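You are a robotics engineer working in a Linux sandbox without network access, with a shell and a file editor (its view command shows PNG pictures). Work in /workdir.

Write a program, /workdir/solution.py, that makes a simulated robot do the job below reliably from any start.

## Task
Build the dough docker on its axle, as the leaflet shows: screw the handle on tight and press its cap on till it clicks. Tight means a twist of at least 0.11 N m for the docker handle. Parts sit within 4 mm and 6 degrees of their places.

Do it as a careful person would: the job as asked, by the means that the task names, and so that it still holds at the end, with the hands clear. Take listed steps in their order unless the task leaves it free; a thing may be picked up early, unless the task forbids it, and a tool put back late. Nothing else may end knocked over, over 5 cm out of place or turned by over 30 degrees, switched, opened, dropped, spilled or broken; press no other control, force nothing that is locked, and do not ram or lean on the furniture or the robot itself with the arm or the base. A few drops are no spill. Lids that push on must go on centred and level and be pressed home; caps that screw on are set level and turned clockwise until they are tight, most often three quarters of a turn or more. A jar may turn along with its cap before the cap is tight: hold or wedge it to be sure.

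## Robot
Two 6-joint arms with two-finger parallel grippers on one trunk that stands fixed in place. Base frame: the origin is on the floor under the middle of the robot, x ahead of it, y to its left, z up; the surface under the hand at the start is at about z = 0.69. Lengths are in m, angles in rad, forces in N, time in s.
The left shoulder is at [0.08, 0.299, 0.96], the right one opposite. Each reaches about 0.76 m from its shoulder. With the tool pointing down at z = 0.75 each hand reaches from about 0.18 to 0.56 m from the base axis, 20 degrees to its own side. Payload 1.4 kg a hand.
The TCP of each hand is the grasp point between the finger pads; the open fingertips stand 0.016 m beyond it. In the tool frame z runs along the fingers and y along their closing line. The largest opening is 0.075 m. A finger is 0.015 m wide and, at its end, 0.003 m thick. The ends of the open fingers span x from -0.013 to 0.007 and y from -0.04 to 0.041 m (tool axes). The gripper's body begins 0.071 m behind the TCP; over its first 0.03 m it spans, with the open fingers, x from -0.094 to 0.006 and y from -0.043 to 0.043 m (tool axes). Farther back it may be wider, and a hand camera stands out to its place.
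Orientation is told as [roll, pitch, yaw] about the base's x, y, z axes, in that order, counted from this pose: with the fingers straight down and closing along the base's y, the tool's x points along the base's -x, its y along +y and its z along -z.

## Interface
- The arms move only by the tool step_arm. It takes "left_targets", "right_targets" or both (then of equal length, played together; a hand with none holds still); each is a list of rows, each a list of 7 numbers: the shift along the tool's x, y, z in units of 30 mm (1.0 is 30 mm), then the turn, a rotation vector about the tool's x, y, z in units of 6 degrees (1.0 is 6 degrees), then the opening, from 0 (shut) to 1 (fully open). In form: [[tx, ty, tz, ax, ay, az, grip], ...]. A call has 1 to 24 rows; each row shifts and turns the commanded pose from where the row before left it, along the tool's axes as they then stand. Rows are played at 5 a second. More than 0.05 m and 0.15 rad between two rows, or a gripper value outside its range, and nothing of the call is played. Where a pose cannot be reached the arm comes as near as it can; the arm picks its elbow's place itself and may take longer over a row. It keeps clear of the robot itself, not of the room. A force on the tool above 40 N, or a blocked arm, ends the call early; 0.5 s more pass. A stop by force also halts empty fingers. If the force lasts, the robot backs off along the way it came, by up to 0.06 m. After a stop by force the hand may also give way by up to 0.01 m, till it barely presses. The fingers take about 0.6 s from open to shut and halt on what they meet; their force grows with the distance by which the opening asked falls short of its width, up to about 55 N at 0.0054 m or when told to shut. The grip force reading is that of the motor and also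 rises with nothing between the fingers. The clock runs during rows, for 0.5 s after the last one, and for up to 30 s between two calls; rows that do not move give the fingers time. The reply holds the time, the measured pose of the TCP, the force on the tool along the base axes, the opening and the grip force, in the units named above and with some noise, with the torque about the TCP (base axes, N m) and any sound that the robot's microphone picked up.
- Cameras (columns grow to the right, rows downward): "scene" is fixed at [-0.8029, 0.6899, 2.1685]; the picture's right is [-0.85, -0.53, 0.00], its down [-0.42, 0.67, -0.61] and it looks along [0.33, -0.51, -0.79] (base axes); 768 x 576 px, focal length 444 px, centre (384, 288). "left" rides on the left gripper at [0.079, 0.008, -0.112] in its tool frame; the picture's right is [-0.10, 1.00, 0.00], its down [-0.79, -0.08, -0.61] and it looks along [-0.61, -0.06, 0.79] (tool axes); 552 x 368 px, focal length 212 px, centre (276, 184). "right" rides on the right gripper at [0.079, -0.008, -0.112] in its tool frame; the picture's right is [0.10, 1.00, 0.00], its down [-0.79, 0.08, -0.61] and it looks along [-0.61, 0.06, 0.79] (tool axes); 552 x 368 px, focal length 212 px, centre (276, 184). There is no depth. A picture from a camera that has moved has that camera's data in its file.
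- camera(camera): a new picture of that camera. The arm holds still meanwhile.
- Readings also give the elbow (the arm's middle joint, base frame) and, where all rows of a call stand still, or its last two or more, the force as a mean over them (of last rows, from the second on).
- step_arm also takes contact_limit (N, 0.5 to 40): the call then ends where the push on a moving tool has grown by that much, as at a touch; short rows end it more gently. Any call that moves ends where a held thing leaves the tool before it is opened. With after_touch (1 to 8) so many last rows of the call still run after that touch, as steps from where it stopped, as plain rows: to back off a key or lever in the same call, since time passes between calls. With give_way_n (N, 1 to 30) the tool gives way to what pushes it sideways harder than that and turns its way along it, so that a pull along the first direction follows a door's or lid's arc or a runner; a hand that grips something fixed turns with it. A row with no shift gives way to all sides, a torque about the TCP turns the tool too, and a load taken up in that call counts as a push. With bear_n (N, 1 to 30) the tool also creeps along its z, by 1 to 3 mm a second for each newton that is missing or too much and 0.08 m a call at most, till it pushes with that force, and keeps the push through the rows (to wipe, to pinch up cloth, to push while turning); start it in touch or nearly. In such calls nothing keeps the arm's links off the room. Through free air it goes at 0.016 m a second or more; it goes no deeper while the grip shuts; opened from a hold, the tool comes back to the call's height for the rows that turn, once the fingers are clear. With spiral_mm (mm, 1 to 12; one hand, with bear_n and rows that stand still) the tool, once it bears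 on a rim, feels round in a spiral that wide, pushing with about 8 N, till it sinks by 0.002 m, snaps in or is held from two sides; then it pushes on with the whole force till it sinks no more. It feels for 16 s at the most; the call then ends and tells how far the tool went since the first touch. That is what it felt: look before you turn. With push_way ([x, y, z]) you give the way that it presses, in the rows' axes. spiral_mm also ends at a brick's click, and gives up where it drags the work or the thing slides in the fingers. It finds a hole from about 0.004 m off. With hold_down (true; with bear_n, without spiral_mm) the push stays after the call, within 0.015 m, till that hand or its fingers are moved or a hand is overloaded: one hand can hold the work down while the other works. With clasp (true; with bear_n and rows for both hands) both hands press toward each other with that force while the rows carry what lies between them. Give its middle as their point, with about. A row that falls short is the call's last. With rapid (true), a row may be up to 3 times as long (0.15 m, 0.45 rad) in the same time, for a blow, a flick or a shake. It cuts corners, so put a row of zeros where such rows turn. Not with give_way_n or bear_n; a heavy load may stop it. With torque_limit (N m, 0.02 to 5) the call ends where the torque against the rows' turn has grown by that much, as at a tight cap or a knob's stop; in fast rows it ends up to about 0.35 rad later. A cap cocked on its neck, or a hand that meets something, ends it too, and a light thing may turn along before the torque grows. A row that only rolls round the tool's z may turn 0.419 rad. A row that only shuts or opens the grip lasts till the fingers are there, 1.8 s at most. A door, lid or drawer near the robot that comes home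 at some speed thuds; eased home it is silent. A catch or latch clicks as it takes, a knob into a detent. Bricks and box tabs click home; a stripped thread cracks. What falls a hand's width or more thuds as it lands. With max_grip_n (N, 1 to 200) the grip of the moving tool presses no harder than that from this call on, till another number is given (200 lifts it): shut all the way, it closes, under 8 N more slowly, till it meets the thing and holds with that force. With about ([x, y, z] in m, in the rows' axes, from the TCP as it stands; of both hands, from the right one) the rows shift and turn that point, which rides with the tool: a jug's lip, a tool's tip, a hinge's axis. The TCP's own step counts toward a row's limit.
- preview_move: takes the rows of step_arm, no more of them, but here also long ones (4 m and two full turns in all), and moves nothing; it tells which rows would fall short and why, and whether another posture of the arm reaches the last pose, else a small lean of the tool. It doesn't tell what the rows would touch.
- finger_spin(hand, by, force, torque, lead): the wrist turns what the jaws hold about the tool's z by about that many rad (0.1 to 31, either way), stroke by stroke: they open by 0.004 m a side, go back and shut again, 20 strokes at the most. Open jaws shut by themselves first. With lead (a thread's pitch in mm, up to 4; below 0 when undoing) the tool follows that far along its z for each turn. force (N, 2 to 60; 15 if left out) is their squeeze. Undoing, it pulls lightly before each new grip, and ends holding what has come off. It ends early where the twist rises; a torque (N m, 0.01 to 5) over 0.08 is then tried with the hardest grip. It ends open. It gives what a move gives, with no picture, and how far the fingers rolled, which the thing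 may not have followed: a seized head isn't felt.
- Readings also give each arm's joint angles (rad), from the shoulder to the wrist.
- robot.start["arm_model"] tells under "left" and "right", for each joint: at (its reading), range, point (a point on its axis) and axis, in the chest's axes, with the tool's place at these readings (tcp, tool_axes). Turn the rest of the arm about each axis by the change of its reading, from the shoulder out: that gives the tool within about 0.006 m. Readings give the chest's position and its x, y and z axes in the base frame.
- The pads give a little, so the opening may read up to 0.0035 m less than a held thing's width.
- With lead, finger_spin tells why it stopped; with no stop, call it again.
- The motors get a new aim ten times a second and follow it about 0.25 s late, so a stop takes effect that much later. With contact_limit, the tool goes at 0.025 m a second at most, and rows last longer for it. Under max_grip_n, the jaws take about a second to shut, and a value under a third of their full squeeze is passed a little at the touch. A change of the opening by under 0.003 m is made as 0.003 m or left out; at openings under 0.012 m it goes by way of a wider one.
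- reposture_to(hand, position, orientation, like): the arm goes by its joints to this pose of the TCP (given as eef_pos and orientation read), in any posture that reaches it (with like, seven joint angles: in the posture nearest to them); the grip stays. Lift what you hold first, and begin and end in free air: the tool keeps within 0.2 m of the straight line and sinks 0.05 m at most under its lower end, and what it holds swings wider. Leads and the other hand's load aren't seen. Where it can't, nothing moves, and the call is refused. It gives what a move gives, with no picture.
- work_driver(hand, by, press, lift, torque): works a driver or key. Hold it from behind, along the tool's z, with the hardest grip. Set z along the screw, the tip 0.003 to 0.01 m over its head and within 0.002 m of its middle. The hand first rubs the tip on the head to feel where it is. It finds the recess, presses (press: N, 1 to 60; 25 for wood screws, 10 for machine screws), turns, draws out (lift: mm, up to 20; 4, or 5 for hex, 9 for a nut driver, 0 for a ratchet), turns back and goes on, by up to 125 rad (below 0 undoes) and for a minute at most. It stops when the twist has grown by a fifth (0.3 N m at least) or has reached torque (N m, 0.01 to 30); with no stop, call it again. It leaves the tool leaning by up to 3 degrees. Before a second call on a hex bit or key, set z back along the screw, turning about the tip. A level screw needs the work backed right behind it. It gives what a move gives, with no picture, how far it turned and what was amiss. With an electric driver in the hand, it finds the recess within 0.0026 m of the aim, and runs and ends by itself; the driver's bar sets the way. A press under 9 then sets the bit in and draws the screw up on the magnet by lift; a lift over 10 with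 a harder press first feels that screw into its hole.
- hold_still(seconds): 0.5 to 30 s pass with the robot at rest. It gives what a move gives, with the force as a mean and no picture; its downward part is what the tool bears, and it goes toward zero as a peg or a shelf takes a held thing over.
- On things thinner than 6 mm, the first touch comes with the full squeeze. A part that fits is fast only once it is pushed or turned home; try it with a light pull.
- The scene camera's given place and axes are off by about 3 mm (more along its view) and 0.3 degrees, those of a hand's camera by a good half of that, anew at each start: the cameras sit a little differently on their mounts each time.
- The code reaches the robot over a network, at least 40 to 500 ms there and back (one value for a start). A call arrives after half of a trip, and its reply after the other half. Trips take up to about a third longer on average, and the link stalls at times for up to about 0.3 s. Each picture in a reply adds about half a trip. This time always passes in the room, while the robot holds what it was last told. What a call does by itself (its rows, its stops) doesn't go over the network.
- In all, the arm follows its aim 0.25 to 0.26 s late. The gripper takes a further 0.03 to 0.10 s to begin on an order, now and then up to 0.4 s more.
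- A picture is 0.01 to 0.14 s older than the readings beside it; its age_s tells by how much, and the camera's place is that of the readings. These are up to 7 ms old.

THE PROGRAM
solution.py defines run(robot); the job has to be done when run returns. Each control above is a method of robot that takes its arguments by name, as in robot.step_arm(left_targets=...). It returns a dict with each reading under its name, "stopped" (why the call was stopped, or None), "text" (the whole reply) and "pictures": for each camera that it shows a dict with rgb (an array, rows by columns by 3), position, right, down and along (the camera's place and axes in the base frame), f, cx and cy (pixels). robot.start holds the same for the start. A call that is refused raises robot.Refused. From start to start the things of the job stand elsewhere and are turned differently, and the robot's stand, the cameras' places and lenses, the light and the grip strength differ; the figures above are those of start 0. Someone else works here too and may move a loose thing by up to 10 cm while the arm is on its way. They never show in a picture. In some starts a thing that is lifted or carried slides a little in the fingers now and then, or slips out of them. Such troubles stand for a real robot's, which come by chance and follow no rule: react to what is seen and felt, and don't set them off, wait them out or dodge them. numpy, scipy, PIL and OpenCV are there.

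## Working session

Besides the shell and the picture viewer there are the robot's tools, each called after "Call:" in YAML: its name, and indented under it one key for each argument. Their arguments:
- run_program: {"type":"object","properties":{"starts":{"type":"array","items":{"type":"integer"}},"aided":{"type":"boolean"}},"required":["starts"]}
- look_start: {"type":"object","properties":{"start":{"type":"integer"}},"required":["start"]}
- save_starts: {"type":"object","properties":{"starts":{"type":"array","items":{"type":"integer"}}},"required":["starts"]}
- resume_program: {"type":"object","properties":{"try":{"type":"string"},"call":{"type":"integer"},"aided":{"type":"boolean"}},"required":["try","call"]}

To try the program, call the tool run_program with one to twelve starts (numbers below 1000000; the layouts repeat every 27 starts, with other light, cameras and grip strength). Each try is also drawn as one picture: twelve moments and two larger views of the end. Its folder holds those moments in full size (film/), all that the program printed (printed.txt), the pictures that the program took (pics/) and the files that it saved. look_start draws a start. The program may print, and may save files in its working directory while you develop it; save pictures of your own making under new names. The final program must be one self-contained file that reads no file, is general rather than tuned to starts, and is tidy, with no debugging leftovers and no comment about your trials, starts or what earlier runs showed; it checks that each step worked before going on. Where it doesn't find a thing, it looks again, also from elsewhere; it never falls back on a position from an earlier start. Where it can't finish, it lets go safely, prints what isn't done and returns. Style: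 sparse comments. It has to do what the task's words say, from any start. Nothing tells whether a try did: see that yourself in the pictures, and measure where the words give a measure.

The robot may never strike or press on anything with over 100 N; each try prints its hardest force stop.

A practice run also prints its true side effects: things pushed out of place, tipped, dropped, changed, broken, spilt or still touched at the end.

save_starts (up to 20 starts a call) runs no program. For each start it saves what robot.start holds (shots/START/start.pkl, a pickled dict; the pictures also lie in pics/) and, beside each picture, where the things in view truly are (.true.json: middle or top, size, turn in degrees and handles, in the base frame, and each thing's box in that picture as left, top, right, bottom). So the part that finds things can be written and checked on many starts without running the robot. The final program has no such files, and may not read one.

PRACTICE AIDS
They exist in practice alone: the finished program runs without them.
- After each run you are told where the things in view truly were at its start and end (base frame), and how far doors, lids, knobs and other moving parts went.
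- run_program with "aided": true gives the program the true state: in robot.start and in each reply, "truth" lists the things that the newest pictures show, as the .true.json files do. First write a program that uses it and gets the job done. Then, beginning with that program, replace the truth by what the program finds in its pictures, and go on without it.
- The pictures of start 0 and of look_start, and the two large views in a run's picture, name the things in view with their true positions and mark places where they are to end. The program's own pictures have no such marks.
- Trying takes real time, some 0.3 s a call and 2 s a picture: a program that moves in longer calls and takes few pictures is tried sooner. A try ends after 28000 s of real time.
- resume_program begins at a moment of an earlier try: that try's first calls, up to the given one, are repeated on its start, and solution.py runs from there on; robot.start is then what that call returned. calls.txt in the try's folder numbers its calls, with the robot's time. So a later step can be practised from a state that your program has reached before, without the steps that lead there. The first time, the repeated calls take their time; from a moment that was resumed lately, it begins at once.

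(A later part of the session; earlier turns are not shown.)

```bash
cd /workdir/runs; for d in 025_start* 021_start*; do echo "$d: $(grep -h '\] cap [0-9]' $d/notes.txt | sed 's/  */ /g' | cut -c1-90 | tr '\n' '|') $(grep -h '\] tip [0-9]' $d/notes.txt | sed 's/  */ /g'| cut -c1-40) NEW $(grep -h 'new cap' $d/notes.txt | sed 's/  */ /g' | cut -c1-50| tr '\n' '|')"; done
```

```text
025_start35: [37] cap 6 [ 0.2965 -0.022 0.708 ] 0.0 TRUE cap d=[-0.5 -1. 0. ] yaw -55.0 tilt 0| [37] tip 7 [0.3604 0.139 0.919 ] 0.0 TRU
[154] landed [-0.8785 -0.9139 1.139 ] ti
[212] landed [1.1445 1.0403 2.0549] tip 
[217] landed [-0.8312 1.0287 0.66 ] tip 
[282] landed [-1.1051 1.5356 0.8075] tip
[399] landed [ 0.2098 -0.1809 5.1423] ti
[455] landed [-0.7003 1.3591 0.8745] tip
[493] landed [ 2.7152 -2.4229 4.9864] ti NEW [11] new cap [ 0.2909 -0.0165 0.708 ] 0.6255|
025_start37: [37] cap 9 [ 0.436 -0.1572 0.708 ] 0.0 TRUE ring d=[-43. 42.8 2. ] yaw 80.0 tilt 0| [37] tip 6 [ 0.4526 -0.0091 0.919 ] 0.0 
[166] landed [ 0.0443 -1.3283 9.4278] ti
[202] landed [-1.4137 0.003 1.455 ] tip 
[259] landed [0.989 1.6211 9.7978] tip 0
[269] landed [-1.1832 -0.6689 3.9888] ti
[330] landed [-0.2068 1.0886 1.0582] tip
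[387] landed [-1.7039 1.0153 9.2761] tip
[416] landed [-0.535 0.7383 9.3404] tip 
[442] landed [1.0196 0.6591 9.218 ] tip 
[471] landed [ 0.1104 -0.9453 9.2884] ti
[499] landed [-0.8915 -0.0053 9.2353] ti
[578] landed [ 0.0829 -0.4191 0.8396] ti
[601] landed [ 1.6451 -1.3068 0.7432] ti
[609] landed [0.6134 0.4149 0.9423] tip 
[698] landed [-0.1607 0.0388 0.8031] tip
[760] landed [-0.125 -0.0527 1.0849] tip
[784] landed [-0.1499 0.6372 0.7364] tip
[812] landed [ 0.2429 -0.5402 9.2763] ti
[875] landed [0.2747 1.0159 9.2546] tip 
[918] landed [-1.4507 -1.2136 0.9898] ti
[942] landed [-1.3086 0.157 0.7784] tip 
[1040] landed [0.4473 1.087 9.6776] tip 
[1084] landed [-1.1428 1.3339 0.9051] ti
[1312] landed [ 2.235 -0.2543 0.5955] ti
[1324] landed [-1.2789 -0.9398 -0.7318]  NEW [13] new cap [ 0.4352 -0.155 0.708 ] 0.6335|[391] new cap [ 0.4184 -0.1335 0.708 ] 0.5814|
025_start39: [37] cap 6 [0.3486 0.0403 0.708 ] 0.0 TRUE ring d=[-30.4 40.3 2. ] yaw 80.0 tilt 0| [37] tip 8 [0.3633 0.1861 0.919 ] 0.0 TR
[83] landed [1.206 0.0875 2.4325] tip 2.
[98] landed [1.2547 1.8125 2.3818] tip 2
[196] landed [ 0.1974 -0.376 4.6416] tip
[220] landed [3.5788 1.6067 8.8081] tip 
[227] landed [2.8377 1.1138 8.7223] tip 
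[235] landed [3.0416 0.907 8.7504] tip 4
[246] landed [-2.2788 0.7331 9.1748] tip
[316] landed [-0.3743 -0.8498 5.154 ] ti
[343] landed [0.3104 1.6768 0.8477] tip 
[404] landed [0.185 1.5788 1.0098] tip 0
[439] landed [-0.932 -0.5263 4.6792] tip
[466] landed [-0.0194 -1.4328 0.9982] ti
[503] landed [ 0.3311 -0.3449 5.0944] ti
[520] landed [-1.6977 -0.6404 9.1482] ti
[529] landed [0.6087 2.0922 9.1845] tip 
[536] landed [1.3716 2.4222 8.9229] tip 
[546] landed [1.8693 0.9448 8.9624] tip 
[566] landed [0.6159 4.3371 9.5007] tip 
[572] landed [0.3213 2.5082 9.3218] tip 
[578] landed [0.6033 2.8799 9.5275] tip 
[625] landed [-0.8365 -0.8648 0.9922] ti
[679] landed [ 0.1146 -0.6346 8.6643] ti
[687] landed [ 0.7717 -0.6154 4.6427] ti
[712] landed [-0.5635 0.0381 4.6272] tip
[779] landed [ 0.878 1.4045 -0.5822] tip
[1001] landed [ 0.2721 1.5218 -0.9185] t NEW [15] new cap [0.3486 0.0468 0.708 ] 0.5431|[206] new cap [0.3422 0.0618 0.708 ] 0.6309|
025_start44: [37] cap 11 [ 0.433 -0.0388 0.7081] 0.0 TRUE ring d=[-46. 61.2 2.1] yaw 80.0 tilt 0| [37] tip 7 [0.4572 0.0884 0.919 ] 0.0 TR
[116] landed [0.9416 0.4759 1.8089] tip 
[140] landed [-1.9562 1.3063 0.7825] tip
[207] landed [-1.0892 -0.6517 1.4455] ti
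[233] landed [-0.6701 -0.8261 9.8131] ti
[241] landed [2.7686 3.4382 8.6261] tip 
[280] landed [-0.0545 1.6893 1.0478] tip
[303] landed [-2.2709 0.8073 0.6917] tip
[308] landed [-1.1498 -0.1363 0.6193] ti
[370] landed [3.4461 4.9461 8.3805] tip 
[376] landed [3.2077 4.0661 8.5676] tip 
[412] landed [-1.5086 1.0616 0.7926] tip
[508] landed [-0.5117 0.7474 0.8363] tip
[639] landed [-2.4726 -0.8384 0.6156] ti
[652] landed [0.6639 0.822 0.4084] tip 0
[821] landed [-0.091 -0.8536 -1.1426] ti NEW [11] new cap [ 0.4335 -0.0308 0.708 ] 0.5138|[135] new cap [ 0.4208 -0.032 0.708 ] 0.5869|
025_start46: [37] cap 6 [0.3039 0.0069 0.7081] 0.0 TRUE ring d=[-75.1 56.9 2.1] yaw 80.0 tilt 0| [37] tip 7 [0.3559 0.1304 0.919 ] 0.0 TR
[47] landed [-0.7382 -0.0247 0.1264] tip
[117] landed [0.6328 0.2464 0.7057] tip 
[214] landed [-1.3702 0.8967 9.2231] tip
[222] landed [ 3.0834 -4.0799 9.2009] ti
[398] landed [-2.382 1.3427 0.9717] tip 
[423] landed [ 0.111 -0.4248 9.5601] tip
[463] landed [-1.7765 1.3583 1.2313] tip
[498] landed [ 3.4928 -4.4605 8.1141] ti
[504] landed [ 3.0349 -3.8775 7.731 ] ti
[510] landed [ 4.0794 -4.7755 7.9919] ti
[534] landed [1.0332 1.946 4.6062] tip 1
[553] landed [-1.6961 1.0177 9.2239] tip
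[587] landed [ 0.7816 -1.0995 0.1366] ti NEW [11] new cap [0.3109 0.0189 0.708 ] 0.5342|
025_start47: [36] cap 6 [0.4783 0.1271 0.7079] 0.0 TRUE cap d=[-7.7 -0.9 -0.1] yaw -16.0 tilt 0| [36] tip 9 [0.4031 0.1398 0.919 ] 0.0 TR
[136] landed [-0.7223 1.2059 9.2825] tip
[241] landed [-0.9873 0.2842 0.9215] tip
[325] landed [-0.8868 -1.2273 10.0181] t
[363] landed [-1.9496 -0.5167 0.9813] ti
[391] landed [-1.5243 0.3815 9.1852] tip
[429] landed [ 2.7299 -0.8164 5.4125] ti
[433] landed [-0.4955 0.6739 0.4742] tip
[456] landed [-2.1585 0.2969 0.777 ] tip
[461] landed [-0.7361 -0.5071 0.7802] ti
[540] landed [-1.2734 0.1365 0.3553] tip
[729] landed [ 1.1889 -0.6271 0.3569] ti
[735] landed [-0.643 -0.1972 -1.126 ] ti NEW [10] new cap [0.4884 0.1229 0.708 ] 0.615|[716] new cap [0.4794 0.0445 0.708 ] 0.6088|
025_start48: [37] cap 5 [ 0.5126 -0.0688 0.708 ] 0.0 TRUE ring d=[-56.4 51.2 2. ] yaw -56.0 tilt 0| [37] tip 6 [ 0.4592 -0.0107 0.919 ] 0.0 
[136] landed [-0.0148 -0.4941 8.9074] ti
[148] landed [0.6378 0.7061 6.0801] tip 
[174] landed [-1.9899 2.5383 3.183 ] tip
[182] landed [0.1783 2.9212 0.9258] tip 
[191] landed [0.7038 1.4633 1.6161] tip 
[355] landed [ 0.3198 -0.5712 0.8642] ti
[378] landed [-0.0611 0.4067 0.8926] tip
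[439] landed [ 0.3672 -0.6627 0.6407] ti
[527] landed [ 0.4533 -0.1273 0.9246] ti
[534] landed [-0.4818 0.4751 0.7629] tip
[559] landed [-1.8232 1.8756 1.0689] tip
[960] landed [-1.4232 0.107 0.6763] tip 
[984] landed [-1.8638 -0.0337 -0.0549] t
[988] landed [ 0.8334 0.5436 -1.1242] ti
[1097] landed [-1.8807 0.5626 -0.7144] t
[1105] landed [-1.6708 -0.4888 -0.5846]  NEW [27] new cap [ 0.5139 -0.066 0.708 ] 0.5926|
025_start49: [36] cap 10 [ 0.4465 -0.0719 0.708 ] 0.0 TRUE ring d=[-74.5 -16.9 2. ] yaw 173.0 tilt 0| [36] tip 3 [0.454 0.037 0.919] 0.0 TRUE 
[116] landed [0.7026 0.5312 2.0086] tip 
[289] landed [-1.3194 0.0804 0.71 ] tip 
[375] landed [-0.7013 0.494 0.8743] tip 
[442] landed [-0.3377 1.0331 0.7801] tip
[467] landed [-0.0834 0.662 0.7524] tip 
[554] landed [0.0498 0.9579 0.8309] tip 
[612] landed [-1.0465 -0.2652 0.7969] ti
[863] landed [-1.6601 -1.4886 -0.6138] t NEW [12] new cap [ 0.4455 -0.0679 0.708 ] 0.5936|[188] new cap [ 0.4334 -0.0749 0.708 ] 0.5586|[310] new cap [ 0.4278 -0.0452 0.708 ] 0.6294|
025_start50: [36] cap 5 [0.524 0.0846 0.708 ] 0.0 TRUE ring d=[35. 59.6 2. ] yaw 46.0 tilt 0| [36] tip 6 [0.457 0.1374 0.919 ] 0.0 TRU
[45] landed [1.2596 0.1545 1.4938] tip 1
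[118] landed [-0.7714 1.4541 1.1543] tip
[195] landed [-0.193 1.0627 1.0022] tip 
[225] landed [-1.8049 -1.317 9.3198] tip
[292] landed [-0.9392 -0.5279 9.4496] ti
[346] landed [0.7581 0.1049 0.8289] tip 
[392] landed [-0.2526 0.1485 9.4303] tip
[430] landed [-1.2116 1.3135 0.6786] tip
[454] landed [-1.9873 1.1406 0.8415] tip
[481] landed [ 0.9989 -1.3909 9.5491] ti
[542] landed [0.4943 0.9294 1.0656] tip 
[604] landed [-2.1791 -1.4793 0.2698] ti
[848] landed [-0.9749 0.8444 -0.4903] ti NEW [8] new cap [0.5395 0.0888 0.708 ] 0.614|[370] new cap [0.4982 0.0867 0.708 ] 0.6323|[841] new cap [ 0.5221 -0.001 0.708 ] 0.5593|
025_start51: [37] cap 5 [0.4893 0.1378 0.708 ] 0.0 TRUE ring d=[-29.7 107.8 2. ] yaw -56.0 tilt 0| [37] tip 7 [0.4044 0.1361 0.919 ] 0.0 TR
[47] landed [-0.699 -0.2401 1.6167] tip 
[147] landed [-0.4514 -0.8135 9.2912] ti
[183] landed [ 1.1297 -1.015 1.0978] tip
[194] landed [-0.8918 -0.9601 1.0574] ti
[216] landed [-1.7896 -1.078 9.127 ] tip
[250] landed [-0.889 0.3335 0.8385] tip 
[278] landed [ 0.3555 -0.8419 9.1858] ti
[311] landed [-0.306 1.084 0.9375] tip 0
[338] landed [-0.9418 0.7069 9.0921] tip
[346] landed [ 2.6357 -3.8394 9.0278] ti
[379] landed [-0.3619 0.7759 0.8795] tip
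[405] landed [-1.6836 -0.5478 9.2517] ti
[446] landed [ 2.7927 -0.3494 7.5959] ti
[451] landed [0.9652 0.5599 0.995 ] tip 
[502] landed [-0.1075 0.8961 9.2765] tip
[537] landed [0.0359 0.8403 0.2721] tip  NEW [11] new cap [0.495 0.1294 0.708 ] 0.5548|[716] new cap [0.5197 0.1893 0.708 ] 0.5359|
025_start52: [36] cap 7 [ 0.3426 -0.0233 0.708 ] 0.0 TRUE ring d=[-86.4 26.7 2. ] yaw 80.0 tilt 0| [36] tip 5 [0.4018 0.1409 0.919 ] 0.0 TR
[44] landed [ 2.1407 -0.2591 0.5286] tip
[266] landed [ 2.2917 -0.3829 1.1816] ti
[273] landed [-0.5697 -0.1113 0.7427] ti
[323] landed [ 2.0007 -1.7047 9.7162] ti
[331] landed [ 4.9777 -2.7986 8.0206] ti
[336] landed [ 5.7844 -3.6325 8.6132] ti
[342] landed [ 5.7172 -2.8766 8.8374] ti
[353] landed [0.7787 0.7468 9.5161] tip 
[430] landed [ 0.9672 -1.6526 10.1268] t
[442] landed [-1.3402 0.2351 4.2477] tip
[471] landed [-1.9569 0.5189 1.0696] tip
[521] landed [ 3.8829 -6.4533 8.6819] ti
[532] landed [ 3.2768 -5.4001 9.1044] ti
[538] landed [ 2.9185 -4.3124 8.894 ] ti
[551] landed [1.3761 3.2879 9.1405] tip 
[601] landed [-1.1715 0.6854 1.0317] tip
[633] landed [1.298 0.4689 0.9992] tip 0
[638] landed [ 1.1681 -0.0176 0.5836] ti
[702] landed [-0.1708 0.0552 0.4037] tip
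[873] landed [-0.1603 -3.2842 -0.7237] t NEW [9] new cap [ 0.3589 -0.0708 0.708 ] 0.4236|
025_start53: [38] cap 8 [0.381 0.0164 0.708 ] 0.0 TRUE cap d=[-0. 0.4 0. ] yaw 0.0 tilt 0| [38] tip 5 [0.4601 0.1402 0.919 ] 0.0 TR
[63] landed [ 0.1848 -0.8187 2.6723] tip
[68] landed [-0.2155 -0.3183 0.4683] tip
[137] landed [ 1.0831 -0.2119 1.0595] ti
[149] landed [-0.6465 0.3197 1.0612] tip
[208] landed [-1.0186 -0.8303 1.0936] ti
[233] landed [-0.1807 -0.7309 9.2875] ti
[357] landed [0.9722 1.559 1.4685] tip 0
[381] landed [0.2463 0.1562 0.974 ] tip 
[390] landed [-0.3504 0.0927 0.6958] tip
[414] landed [ 0.5821 -0.8078 9.2171] ti NEW [14] new cap [0.3795 0.0168 0.708 ] 0.503|[64] new cap [0.3673 0.0434 0.708 ] 0.6281|
021_start29: [38] cap 10 [ 0.4259 -0.1029 0.7081] 0.0 TRUE ring d=[-53.1 47.1 2.1] yaw 80.0 tilt 0| [38] tip 5 [0.4569 0.036 0.919 ] 0.0 TRU
[122] landed [0.3659 0.3263 2.0502] tip 
[162] landed [ 0.6591 -1.1037 1.2064] ti
[209] landed [ 0.607 -0.3938 6.6391] tip
[282] landed [5.7514 0.3046 2.0236] tip 
[333] landed [ 0.1783 -1.628 9.0478] tip
[428] landed [ 0.1032 -0.1646 6.6615] ti
[432] landed [-0.4897 -0.0699 6.3116] ti
[552] landed [-0.6265 2.0997 1.7637] tip
[558] landed [-0.7453 -0.2962 0.1505] ti
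[588] landed [-2.8783 -0.6426 0.8689] ti
[597] landed [-0.226 -0.7307 0.4925] tip
[691] landed [-1.8008 0.0081 0.7303] tip
[713] landed [-1.1141 0.394 9.3306] tip 
[766] landed [-0.795 -0.3135 0.6308] tip NEW [14] new cap [ 0.4318 -0.0969 0.708 ] 0.5663|[589] new cap [ 0.4176 -0.085 0.708 ] 0.6354|[1012] new cap [ 0.2594 -0.2133 0.708 ] 0.6379|
021_start31: [37] cap 6 [ 0.3737 -0.155 0.708 ] 0.0 TRUE ring d=[-87.3 -23. 2. ] yaw 150.0 tilt 0| [37] tip 6 [ 0.4568 -0.013 0.919 ] 0.0 T
[45] landed [ 1.3079 -1.1284 1.1459] tip
[55] landed [0.965 1.2688 0.9551] tip 0.
[60] landed [0.4672 0.5611 0.3983] tip 0
[142] landed [ 0.3905 -0.8653 1.548 ] ti
[165] landed [0.0718 1.381 9.2598] tip 0
[229] landed [0.7141 0.9226 0.9375] tip 
[253] landed [-0.1038 0.7376 9.6143] tip
[292] landed [-0.4525 0.5372 0.8808] tip
[310] landed [-3.069 -1.8749 1.0792] tip
[315] landed [-1.7658 0.0651 1.3724] tip
[344] landed [ 1.7358 -1.3829 9.5657] ti
[406] landed [-1.2385 -0.3103 0.8518] ti
[476] landed [0.6665 0.5295 1.0701] tip 
[481] landed [ 0.4046 -0.4977 0.4913] ti
[506] landed [-1.2164 0.6981 1.0451] tip
[569] landed [-0.5684 -1.3139 0.7783] ti
[593] landed [-0.115 0.5907 0.9454] tip 
[673] landed [-0.4894 -0.8558 0.926 ] ti
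[922] landed [-0.4106 -0.5403 -0.7252] t NEW [15] new cap [ 0.3738 -0.1489 0.708 ] 0.5223|[410] new cap [ 0.3675 -0.1358 0.708 ] 0.4802|
021_start32: [36] cap 2 [0.4689 0.1682 0.708 ] 0.0 TRUE wheel d=[ 44.9 -67.8 2. ] yaw 5.0 tilt 0| [36] tip 9 [0.4028 0.1423 0.919 ] 0.0 TR
[46] landed [ 1.1272 -1.4807 1.2497] tip
[114] landed [1.5803 1.0256 0.8807] tip 
[120] landed [0.2581 0.0768 0.8595] tip 
[183] landed [ 0.2817 -1.0447 0.6797] ti
[245] landed [ 2.0453 -0.8091 1.4271] ti
[251] landed [ 1.228 -0.2071 0.3296] tip
[291] landed [ 1.3015 -1.2935 9.584 ] ti
[327] landed [-0.6131 1.0169 1.0713] tip
[392] landed [ 0.5967 -0.0064 0.9336] ti
[420] landed [1.1702 1.0703 9.2852] tip 
[462] landed [ 2.89 -1.4751 7.3002] tip 
[469] landed [-0.4414 -0.1653 1.2051] ti
[477] landed [-0.863 0.875 0.6086] tip 0
[499] landed [ 1.08 -0.4544 1.1421] tip 
[504] landed [ 1.189 -1.0917 0.6645] tip
[526] landed [-0.4321 1.0925 9.7671] tip
[567] landed [1.5745 0.5671 0.5971] tip 
[572] landed [-0.1258 0.4105 0.4835] tip NEW [10] new cap [0.5002 0.1518 0.708 ] 0.635|
021_start33: [37] cap 6 [0.439 0.0268 0.7081] 0.0 TRUE ring d=[-43. 5.8 2.1] yaw -30.0 tilt 0| [37] tip 5 [0.5116 0.1388 0.919 ] 0.0 TR
[96] landed [ 0.2739 -0.4562 6.5396] tip
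[101] landed [ 0.4311 -0.8402 6.5396] ti
[105] landed [0.7372 0.4834 6.5059] tip 
[151] landed [0.8083 0.8734 2.6043] tip 
[159] landed [ 0.7768 -0.1795 1.6499] ti
[211] landed [ 0.7697 -0.2266 6.2851] ti
[215] landed [ 0.8706 -0.4119 6.11 ] tip
[240] landed [-1.3074 1.1505 1.2011] tip
[279] landed [1.1892 0.565 6.8215] tip 2
[284] landed [0.6187 0.1284 6.6214] tip 
[385] landed [-0.216 -0.4613 2.1545] tip
[408] landed [-0.1503 1.4654 1.1027] tip
[437] landed [-1.8959 0.0844 9.4046] tip
[445] landed [-0.9007 0.1557 6.597 ] tip
[449] landed [-1.8662 0.7087 5.8613] tip
[453] landed [-0.6402 0.4213 6.3228] tip
[478] landed [-2.1022 -0.195 1.5503] tip
[501] landed [-0.7639 0.072 0.9342] tip 
[579] landed [101.2345 11.7925 123.1457] NEW [15] new cap [0.4353 0.0276 0.708 ] 0.6097|
021_start34: [37] cap 9 [ 0.486 -0.0599 0.708 ] 0.0 TRUE ring d=[-52. -39.9 2. ] yaw 17.0 tilt 0| [37] tip 6 [0.4583 0.0373 0.919 ] 0.0 TR
[45] landed [-0.7836 -0.3242 0.3902] tip
[153] landed [ 0.4038 -0.0437 0.9277] ti
[218] landed [-1.1251 0.5471 0.6901] tip
[241] landed [-0.0427 0.5361 0.8072] tip
[304] landed [-0.7421 0.4905 0.9582] tip
[326] landed [0.5775 1.6272 0.8084] tip 
[406] landed [-0.9717 1.0455 0.9028] tip
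[430] landed [-0.7395 -0.5442 9.3398] ti
[464] landed [ 0.0783 -0.2151 1.2112] ti
[569] landed [1.0884 0.1364 0.932 ] tip 
[625] landed [-0.256 0.0461 0.5015] tip 
[839] landed [-1.1214 0.1709 0.6007] tip
[859] landed [ 0.1495 -0.7821 0.2405] ti
[879] landed [ 1.2584 -0.7615 0.3488] ti
[901] landed [-0.8629 -1.0356 0.3736] ti
[930] landed [-0.3425 1.6032 0.4868] tip
[951] landed [-1.0247 2.4212 0.5628] tip
[970] landed [ 0.407 -1.4573 0.3853] tip
[988] landed [ 0.4437 -0.6162 0.5656] ti NEW [13] new cap [ 0.4851 -0.0557 0.708 ] 0.588|[847] new cap [ 0.4873 -0.0578 0.708 ] 0.5894|[867] new cap [ 0.4872 -0.0578 0.708 ] 0.6023|[887] new cap [ 0.487 -0.0575 0.708 ] 0.612|[919] new cap [ 0.4862 -0.0571 0.708 ] 0.4934|[939] new cap [ 0.4871 -0.0576 0.708 ] 0.6111|[959] new cap [ 0.486 -0.0564 0.708 ] 0.6032|[978] new cap [ 0.4861 -0.0563 0.708 ] 0.5779|
021_start36: [36] cap 5 [ 0.3463 -0.0261 0.708 ] 0.0 TRUE ring d=[-82.7 23.9 2. ] yaw 80.0 tilt 0| [36] tip 7 [0.4133 0.138 0.919 ] 0.0 TRU
[104] landed [1.0284 0.3596 9.7294] tip 
[154] landed [-1.818 0.3311 1.0655] tip 
[201] landed [ 0.0914 -0.1732 6.2628] ti
[206] landed [-0.4939 0.4627 5.9922] tip
[231] landed [-0.6185 -1.6586 0.7446] ti
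[330] landed [-0.7463 -0.2464 5.9273] ti
[422] landed [-1.493 -1.0489 1.5535] tip
[507] landed [ 0.184 -0.8619 0.7451] tip
[529] landed [0.0885 0.8858 0.6164] tip 
[598] landed [-0.9949 -0.83 0.4849] tip  NEW [10] new cap [ 0.3363 -0.0188 0.708 ] 0.5324|
021_start38: [36] cap 8 [0.4658 0.0567 0.708 ] 0.0 TRUE ring d=[-53.2 26.7 2. ] yaw -56.0 tilt 0| [36] tip 6 [0.411 0.1424 0.919 ] 0.0 TRU
[44] landed [1.4874 0.6176 1.2712] tip 1
[212] landed [ 0.7839 -2.6494 1.0349] ti
[267] landed [-1.4771 -0.022 1.1842] tip
[293] landed [-0.3809 -1.3622 9.4379] ti
[307] landed [-0.1508 0.7631 5.2868] tip
[333] landed [-0.0328 -0.9218 1.1269] ti
[358] landed [ 1.2926 -0.9587 9.3255] ti
[396] landed [ 0.1201 -0.4118 0.9264] ti
[460] landed [ 4.3027 -0.8529 8.7008] ti
[464] landed [1.4181 0.2147 1.1667] tip 
[487] landed [0.1159 0.2364 0.7562] tip 
[515] landed [-2.7364 1.9349 9.3452] tip
[541] landed [-0.1367 0.5374 4.7703] tip
[745] landed [ 2.4433 -6.5586 11.4922] t
[755] landed [ 0.4714 0.0193 -0.2962] ti
[785] landed [ 0.4445 -8.307 10.5851] ti
[795] landed [ 0.9994 -7.9371 10.0262] t
[802] landed [-0.7424 -0.5319 -0.4466] t
[821] landed [ 0.6763 -7.1431 10.7497] t
[826] landed [ 0.0642 -7.105 10.7054] ti
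[839] landed [ 1.4108 -7.4775 10.9345] t
[860] landed [-0.4349 0.0185 -0.1653] ti
[870] landed [ 0.8795 -8.6749 10.8233] t
[882] landed [ 0.0658 0.0269 -0.0315] ti NEW [10] new cap [0.4659 0.0419 0.708 ] 0.4904|[78] new cap [0.2316 0.0633 0.708 ] 0.6111|[101] new cap [0.2044 0.1019 0.708 ] 0.6195|[777] new cap [0.4651 0.0632 0.708 ] 0.5321|[813] new cap [0.4641 0.0647 0.708 ] 0.4748|[832] new cap [0.4606 0.0649 0.708 ] 0.5853|[850] new cap [0.4607 0.0662 0.708 ] 0.4795|[865] new cap [0.4619 0.0683 0.708 ] 0.635|
021_start40: [36] cap 9 [ 0.487 -0.0386 0.708 ] 0.0 TRUE ring d=[ -1. -44.6 2. ] yaw 31.0 tilt 0| [36] tip 5 [0.5036 0.0933 0.919 ] 0.0 TR
[128] landed [-0.9703 -1.0374 2.4988] ti
[211] landed [0.9681 0.1775 0.9946] tip 
[297] landed [-0.364 0.7176 0.8239] tip 
[358] landed [-2.5741 0.3676 1.1096] tip
[388] landed [-0.5293 0.3679 0.7839] tip
[413] landed [ 1.0854 -1.4866 9.3963] ti
[452] landed [-1.2429 1.6096 1.0323] tip
[535] landed [0.7203 0.4872 1.5819] tip 
[559] landed [1.2812 1.3771 0.7375] tip 
[625] landed [ 1.0631 -1.1754 0.6662] ti NEW [12] new cap [ 0.4848 -0.038 0.708 ] 0.5838|[233] new cap [ 0.4631 -0.017 0.708 ] 0.6213|[292] new cap [ 0.4712 -0.0324 0.708 ] 0.5972|[292] new cap [ 0.3419 -0.3096 0.708 ] 0.4889|[800] new cap [ 0.3026 -0.0563 0.708 ] 0.6156|[816] new cap [ 0.3597 -0.3083 0.708 ] 0.6288|
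021_start41: [35] cap 7 [ 0.3853 -0.1227 0.708 ] 0.0 TRUE ring d=[-83.7 -25.7 2. ] yaw 41.0 tilt 0| [35] tip 4 [0.4545 0.0456 0.919 ] 0.0 TR
[105] landed [0.6711 0.7541 5.9062] tip 
[141] landed [ 1.8448 -0.5657 0.7097] ti
[166] landed [-0.6045 0.5808 9.09 ] tip 
[243] landed [ 0.8157 -0.6517 0.7432] ti
[312] landed [ 0.6914 -1.0501 5.1355] ti
[337] landed [ 0.005 -0.5518 1.7683] tip
[406] landed [ 0.8225 -0.6483 5.9327] ti
[506] landed [0.8309 0.2289 5.0454] tip 
[533] landed [-0.3715 -0.4244 1.202 ] ti
[555] landed [ 0.8259 -1.0767 0.8286] ti
[657] landed [ 0.302 -1.3205 0.9384] tip
[696] landed [0.9184 1.1241 5.9873] tip 
[723] landed [-0.847 -0.0076 1.0761] tip
[951] landed [-1.1038 -0.025 -0.845 ] ti NEW [11] new cap [ 0.3888 -0.1262 0.708 ] 0.5737|[237] new cap [ 0.3789 -0.1051 0.708 ] 0.6234|
021_start42: [35] cap 9 [ 0.3992 -0.061 0.708 ] 0.0 TRUE ring d=[-79.8 39. 2. ] yaw 80.0 tilt 0| [35] tip 7 [0.4612 0.0946 0.919 ] 0.0 TR
[42] landed [1.712 1.3422 4.0815] tip 3.
[54] landed [ 0.5928 -0.6256 3.3526] tip
[163] landed [0.3313 0.8997 1.0601] tip 
[187] landed [-0.2495 -0.3806 9.1786] ti
[251] landed [-0.3816 1.4871 1.029 ] tip
[312] landed [-1.3477 0.5826 1.2818] tip
[402] landed [-0.7062 1.0982 0.7448] tip
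[426] landed [ 0.3959 -1.3491 9.2288] ti
[461] landed [0.9321 0.0831 1.2829] tip 
[484] landed [0.5256 0.8917 0.8954] tip 
[580] landed [-1.159 1.4796 0.9291] tip 
[663] landed [-1.4609 1.0447 0.565 ] tip
[895] landed [-0.4998 0.5058 -0.9079] ti NEW [13] new cap [ 0.3968 -0.0596 0.708 ] 0.5437|
021_start43: [37] cap 8 [ 0.4194 -0.0436 0.708 ] 0.0 TRUE ring d=[-31.6 -59.6 2. ] yaw -29.0 tilt 0| [37] tip 7 [0.4603 0.0868 0.919 ] 0.0 TR
[111] landed [-0.6631 -0.038 2.5982] tip
[234] landed [-1.4043 -0.5609 0.9439] ti
[300] landed [-0.0872 0.4881 1.8795] tip
[355] landed [-1.0244 0.8506 0.6969] tip
[377] landed [-0.3208 1.0362 1.0767] tip
[432] landed [ 0.313 -0.6553 0.6161] tip
[456] landed [-0.3104 1.2684 0.8859] tip
[538] landed [-0.2305 1.5266 0.9291] tip
[609] landed [-0.8343 1.0202 0.3792] tip NEW [15] new cap [ 0.4211 -0.0411 0.708 ] 0.5123|[128] new cap [ 0.4106 -0.0355 0.708 ] 0.6313|
021_start45: [35] cap 6 [0.5029 0.1283 0.7079] 0.0 TRUE ring d=[59.9 71.3 1.9] yaw 52.0 tilt 0| [35] tip 8 [0.4131 0.1327 0.919 ] 0.0 TR
[128] landed [-1.2044 -0.8773 2.5072] ti
[301] landed [ 0.3269 -1.0435 9.2963] ti
[365] landed [-2.5161 0.0074 1.4339] tip
[390] landed [-1.5472 0.0136 9.2052] tip
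[524] landed [ 3.6522 -0.8098 8.4105] ti
[536] landed [ 1.8142 -0.0099 0.3579] ti
[586] landed [-2.3324 0.3274 9.2312] tip
[803] landed [0.0351 2.0045 0.5809] tip  NEW [5] new cap [0.4983 0.1203 0.708 ] 0.5026|[369] new cap [ 0.5457 -0.2922 0.708 ] 0.6357|[710] new cap [0.208 0.1297 0.708 ] 0.6255|
```

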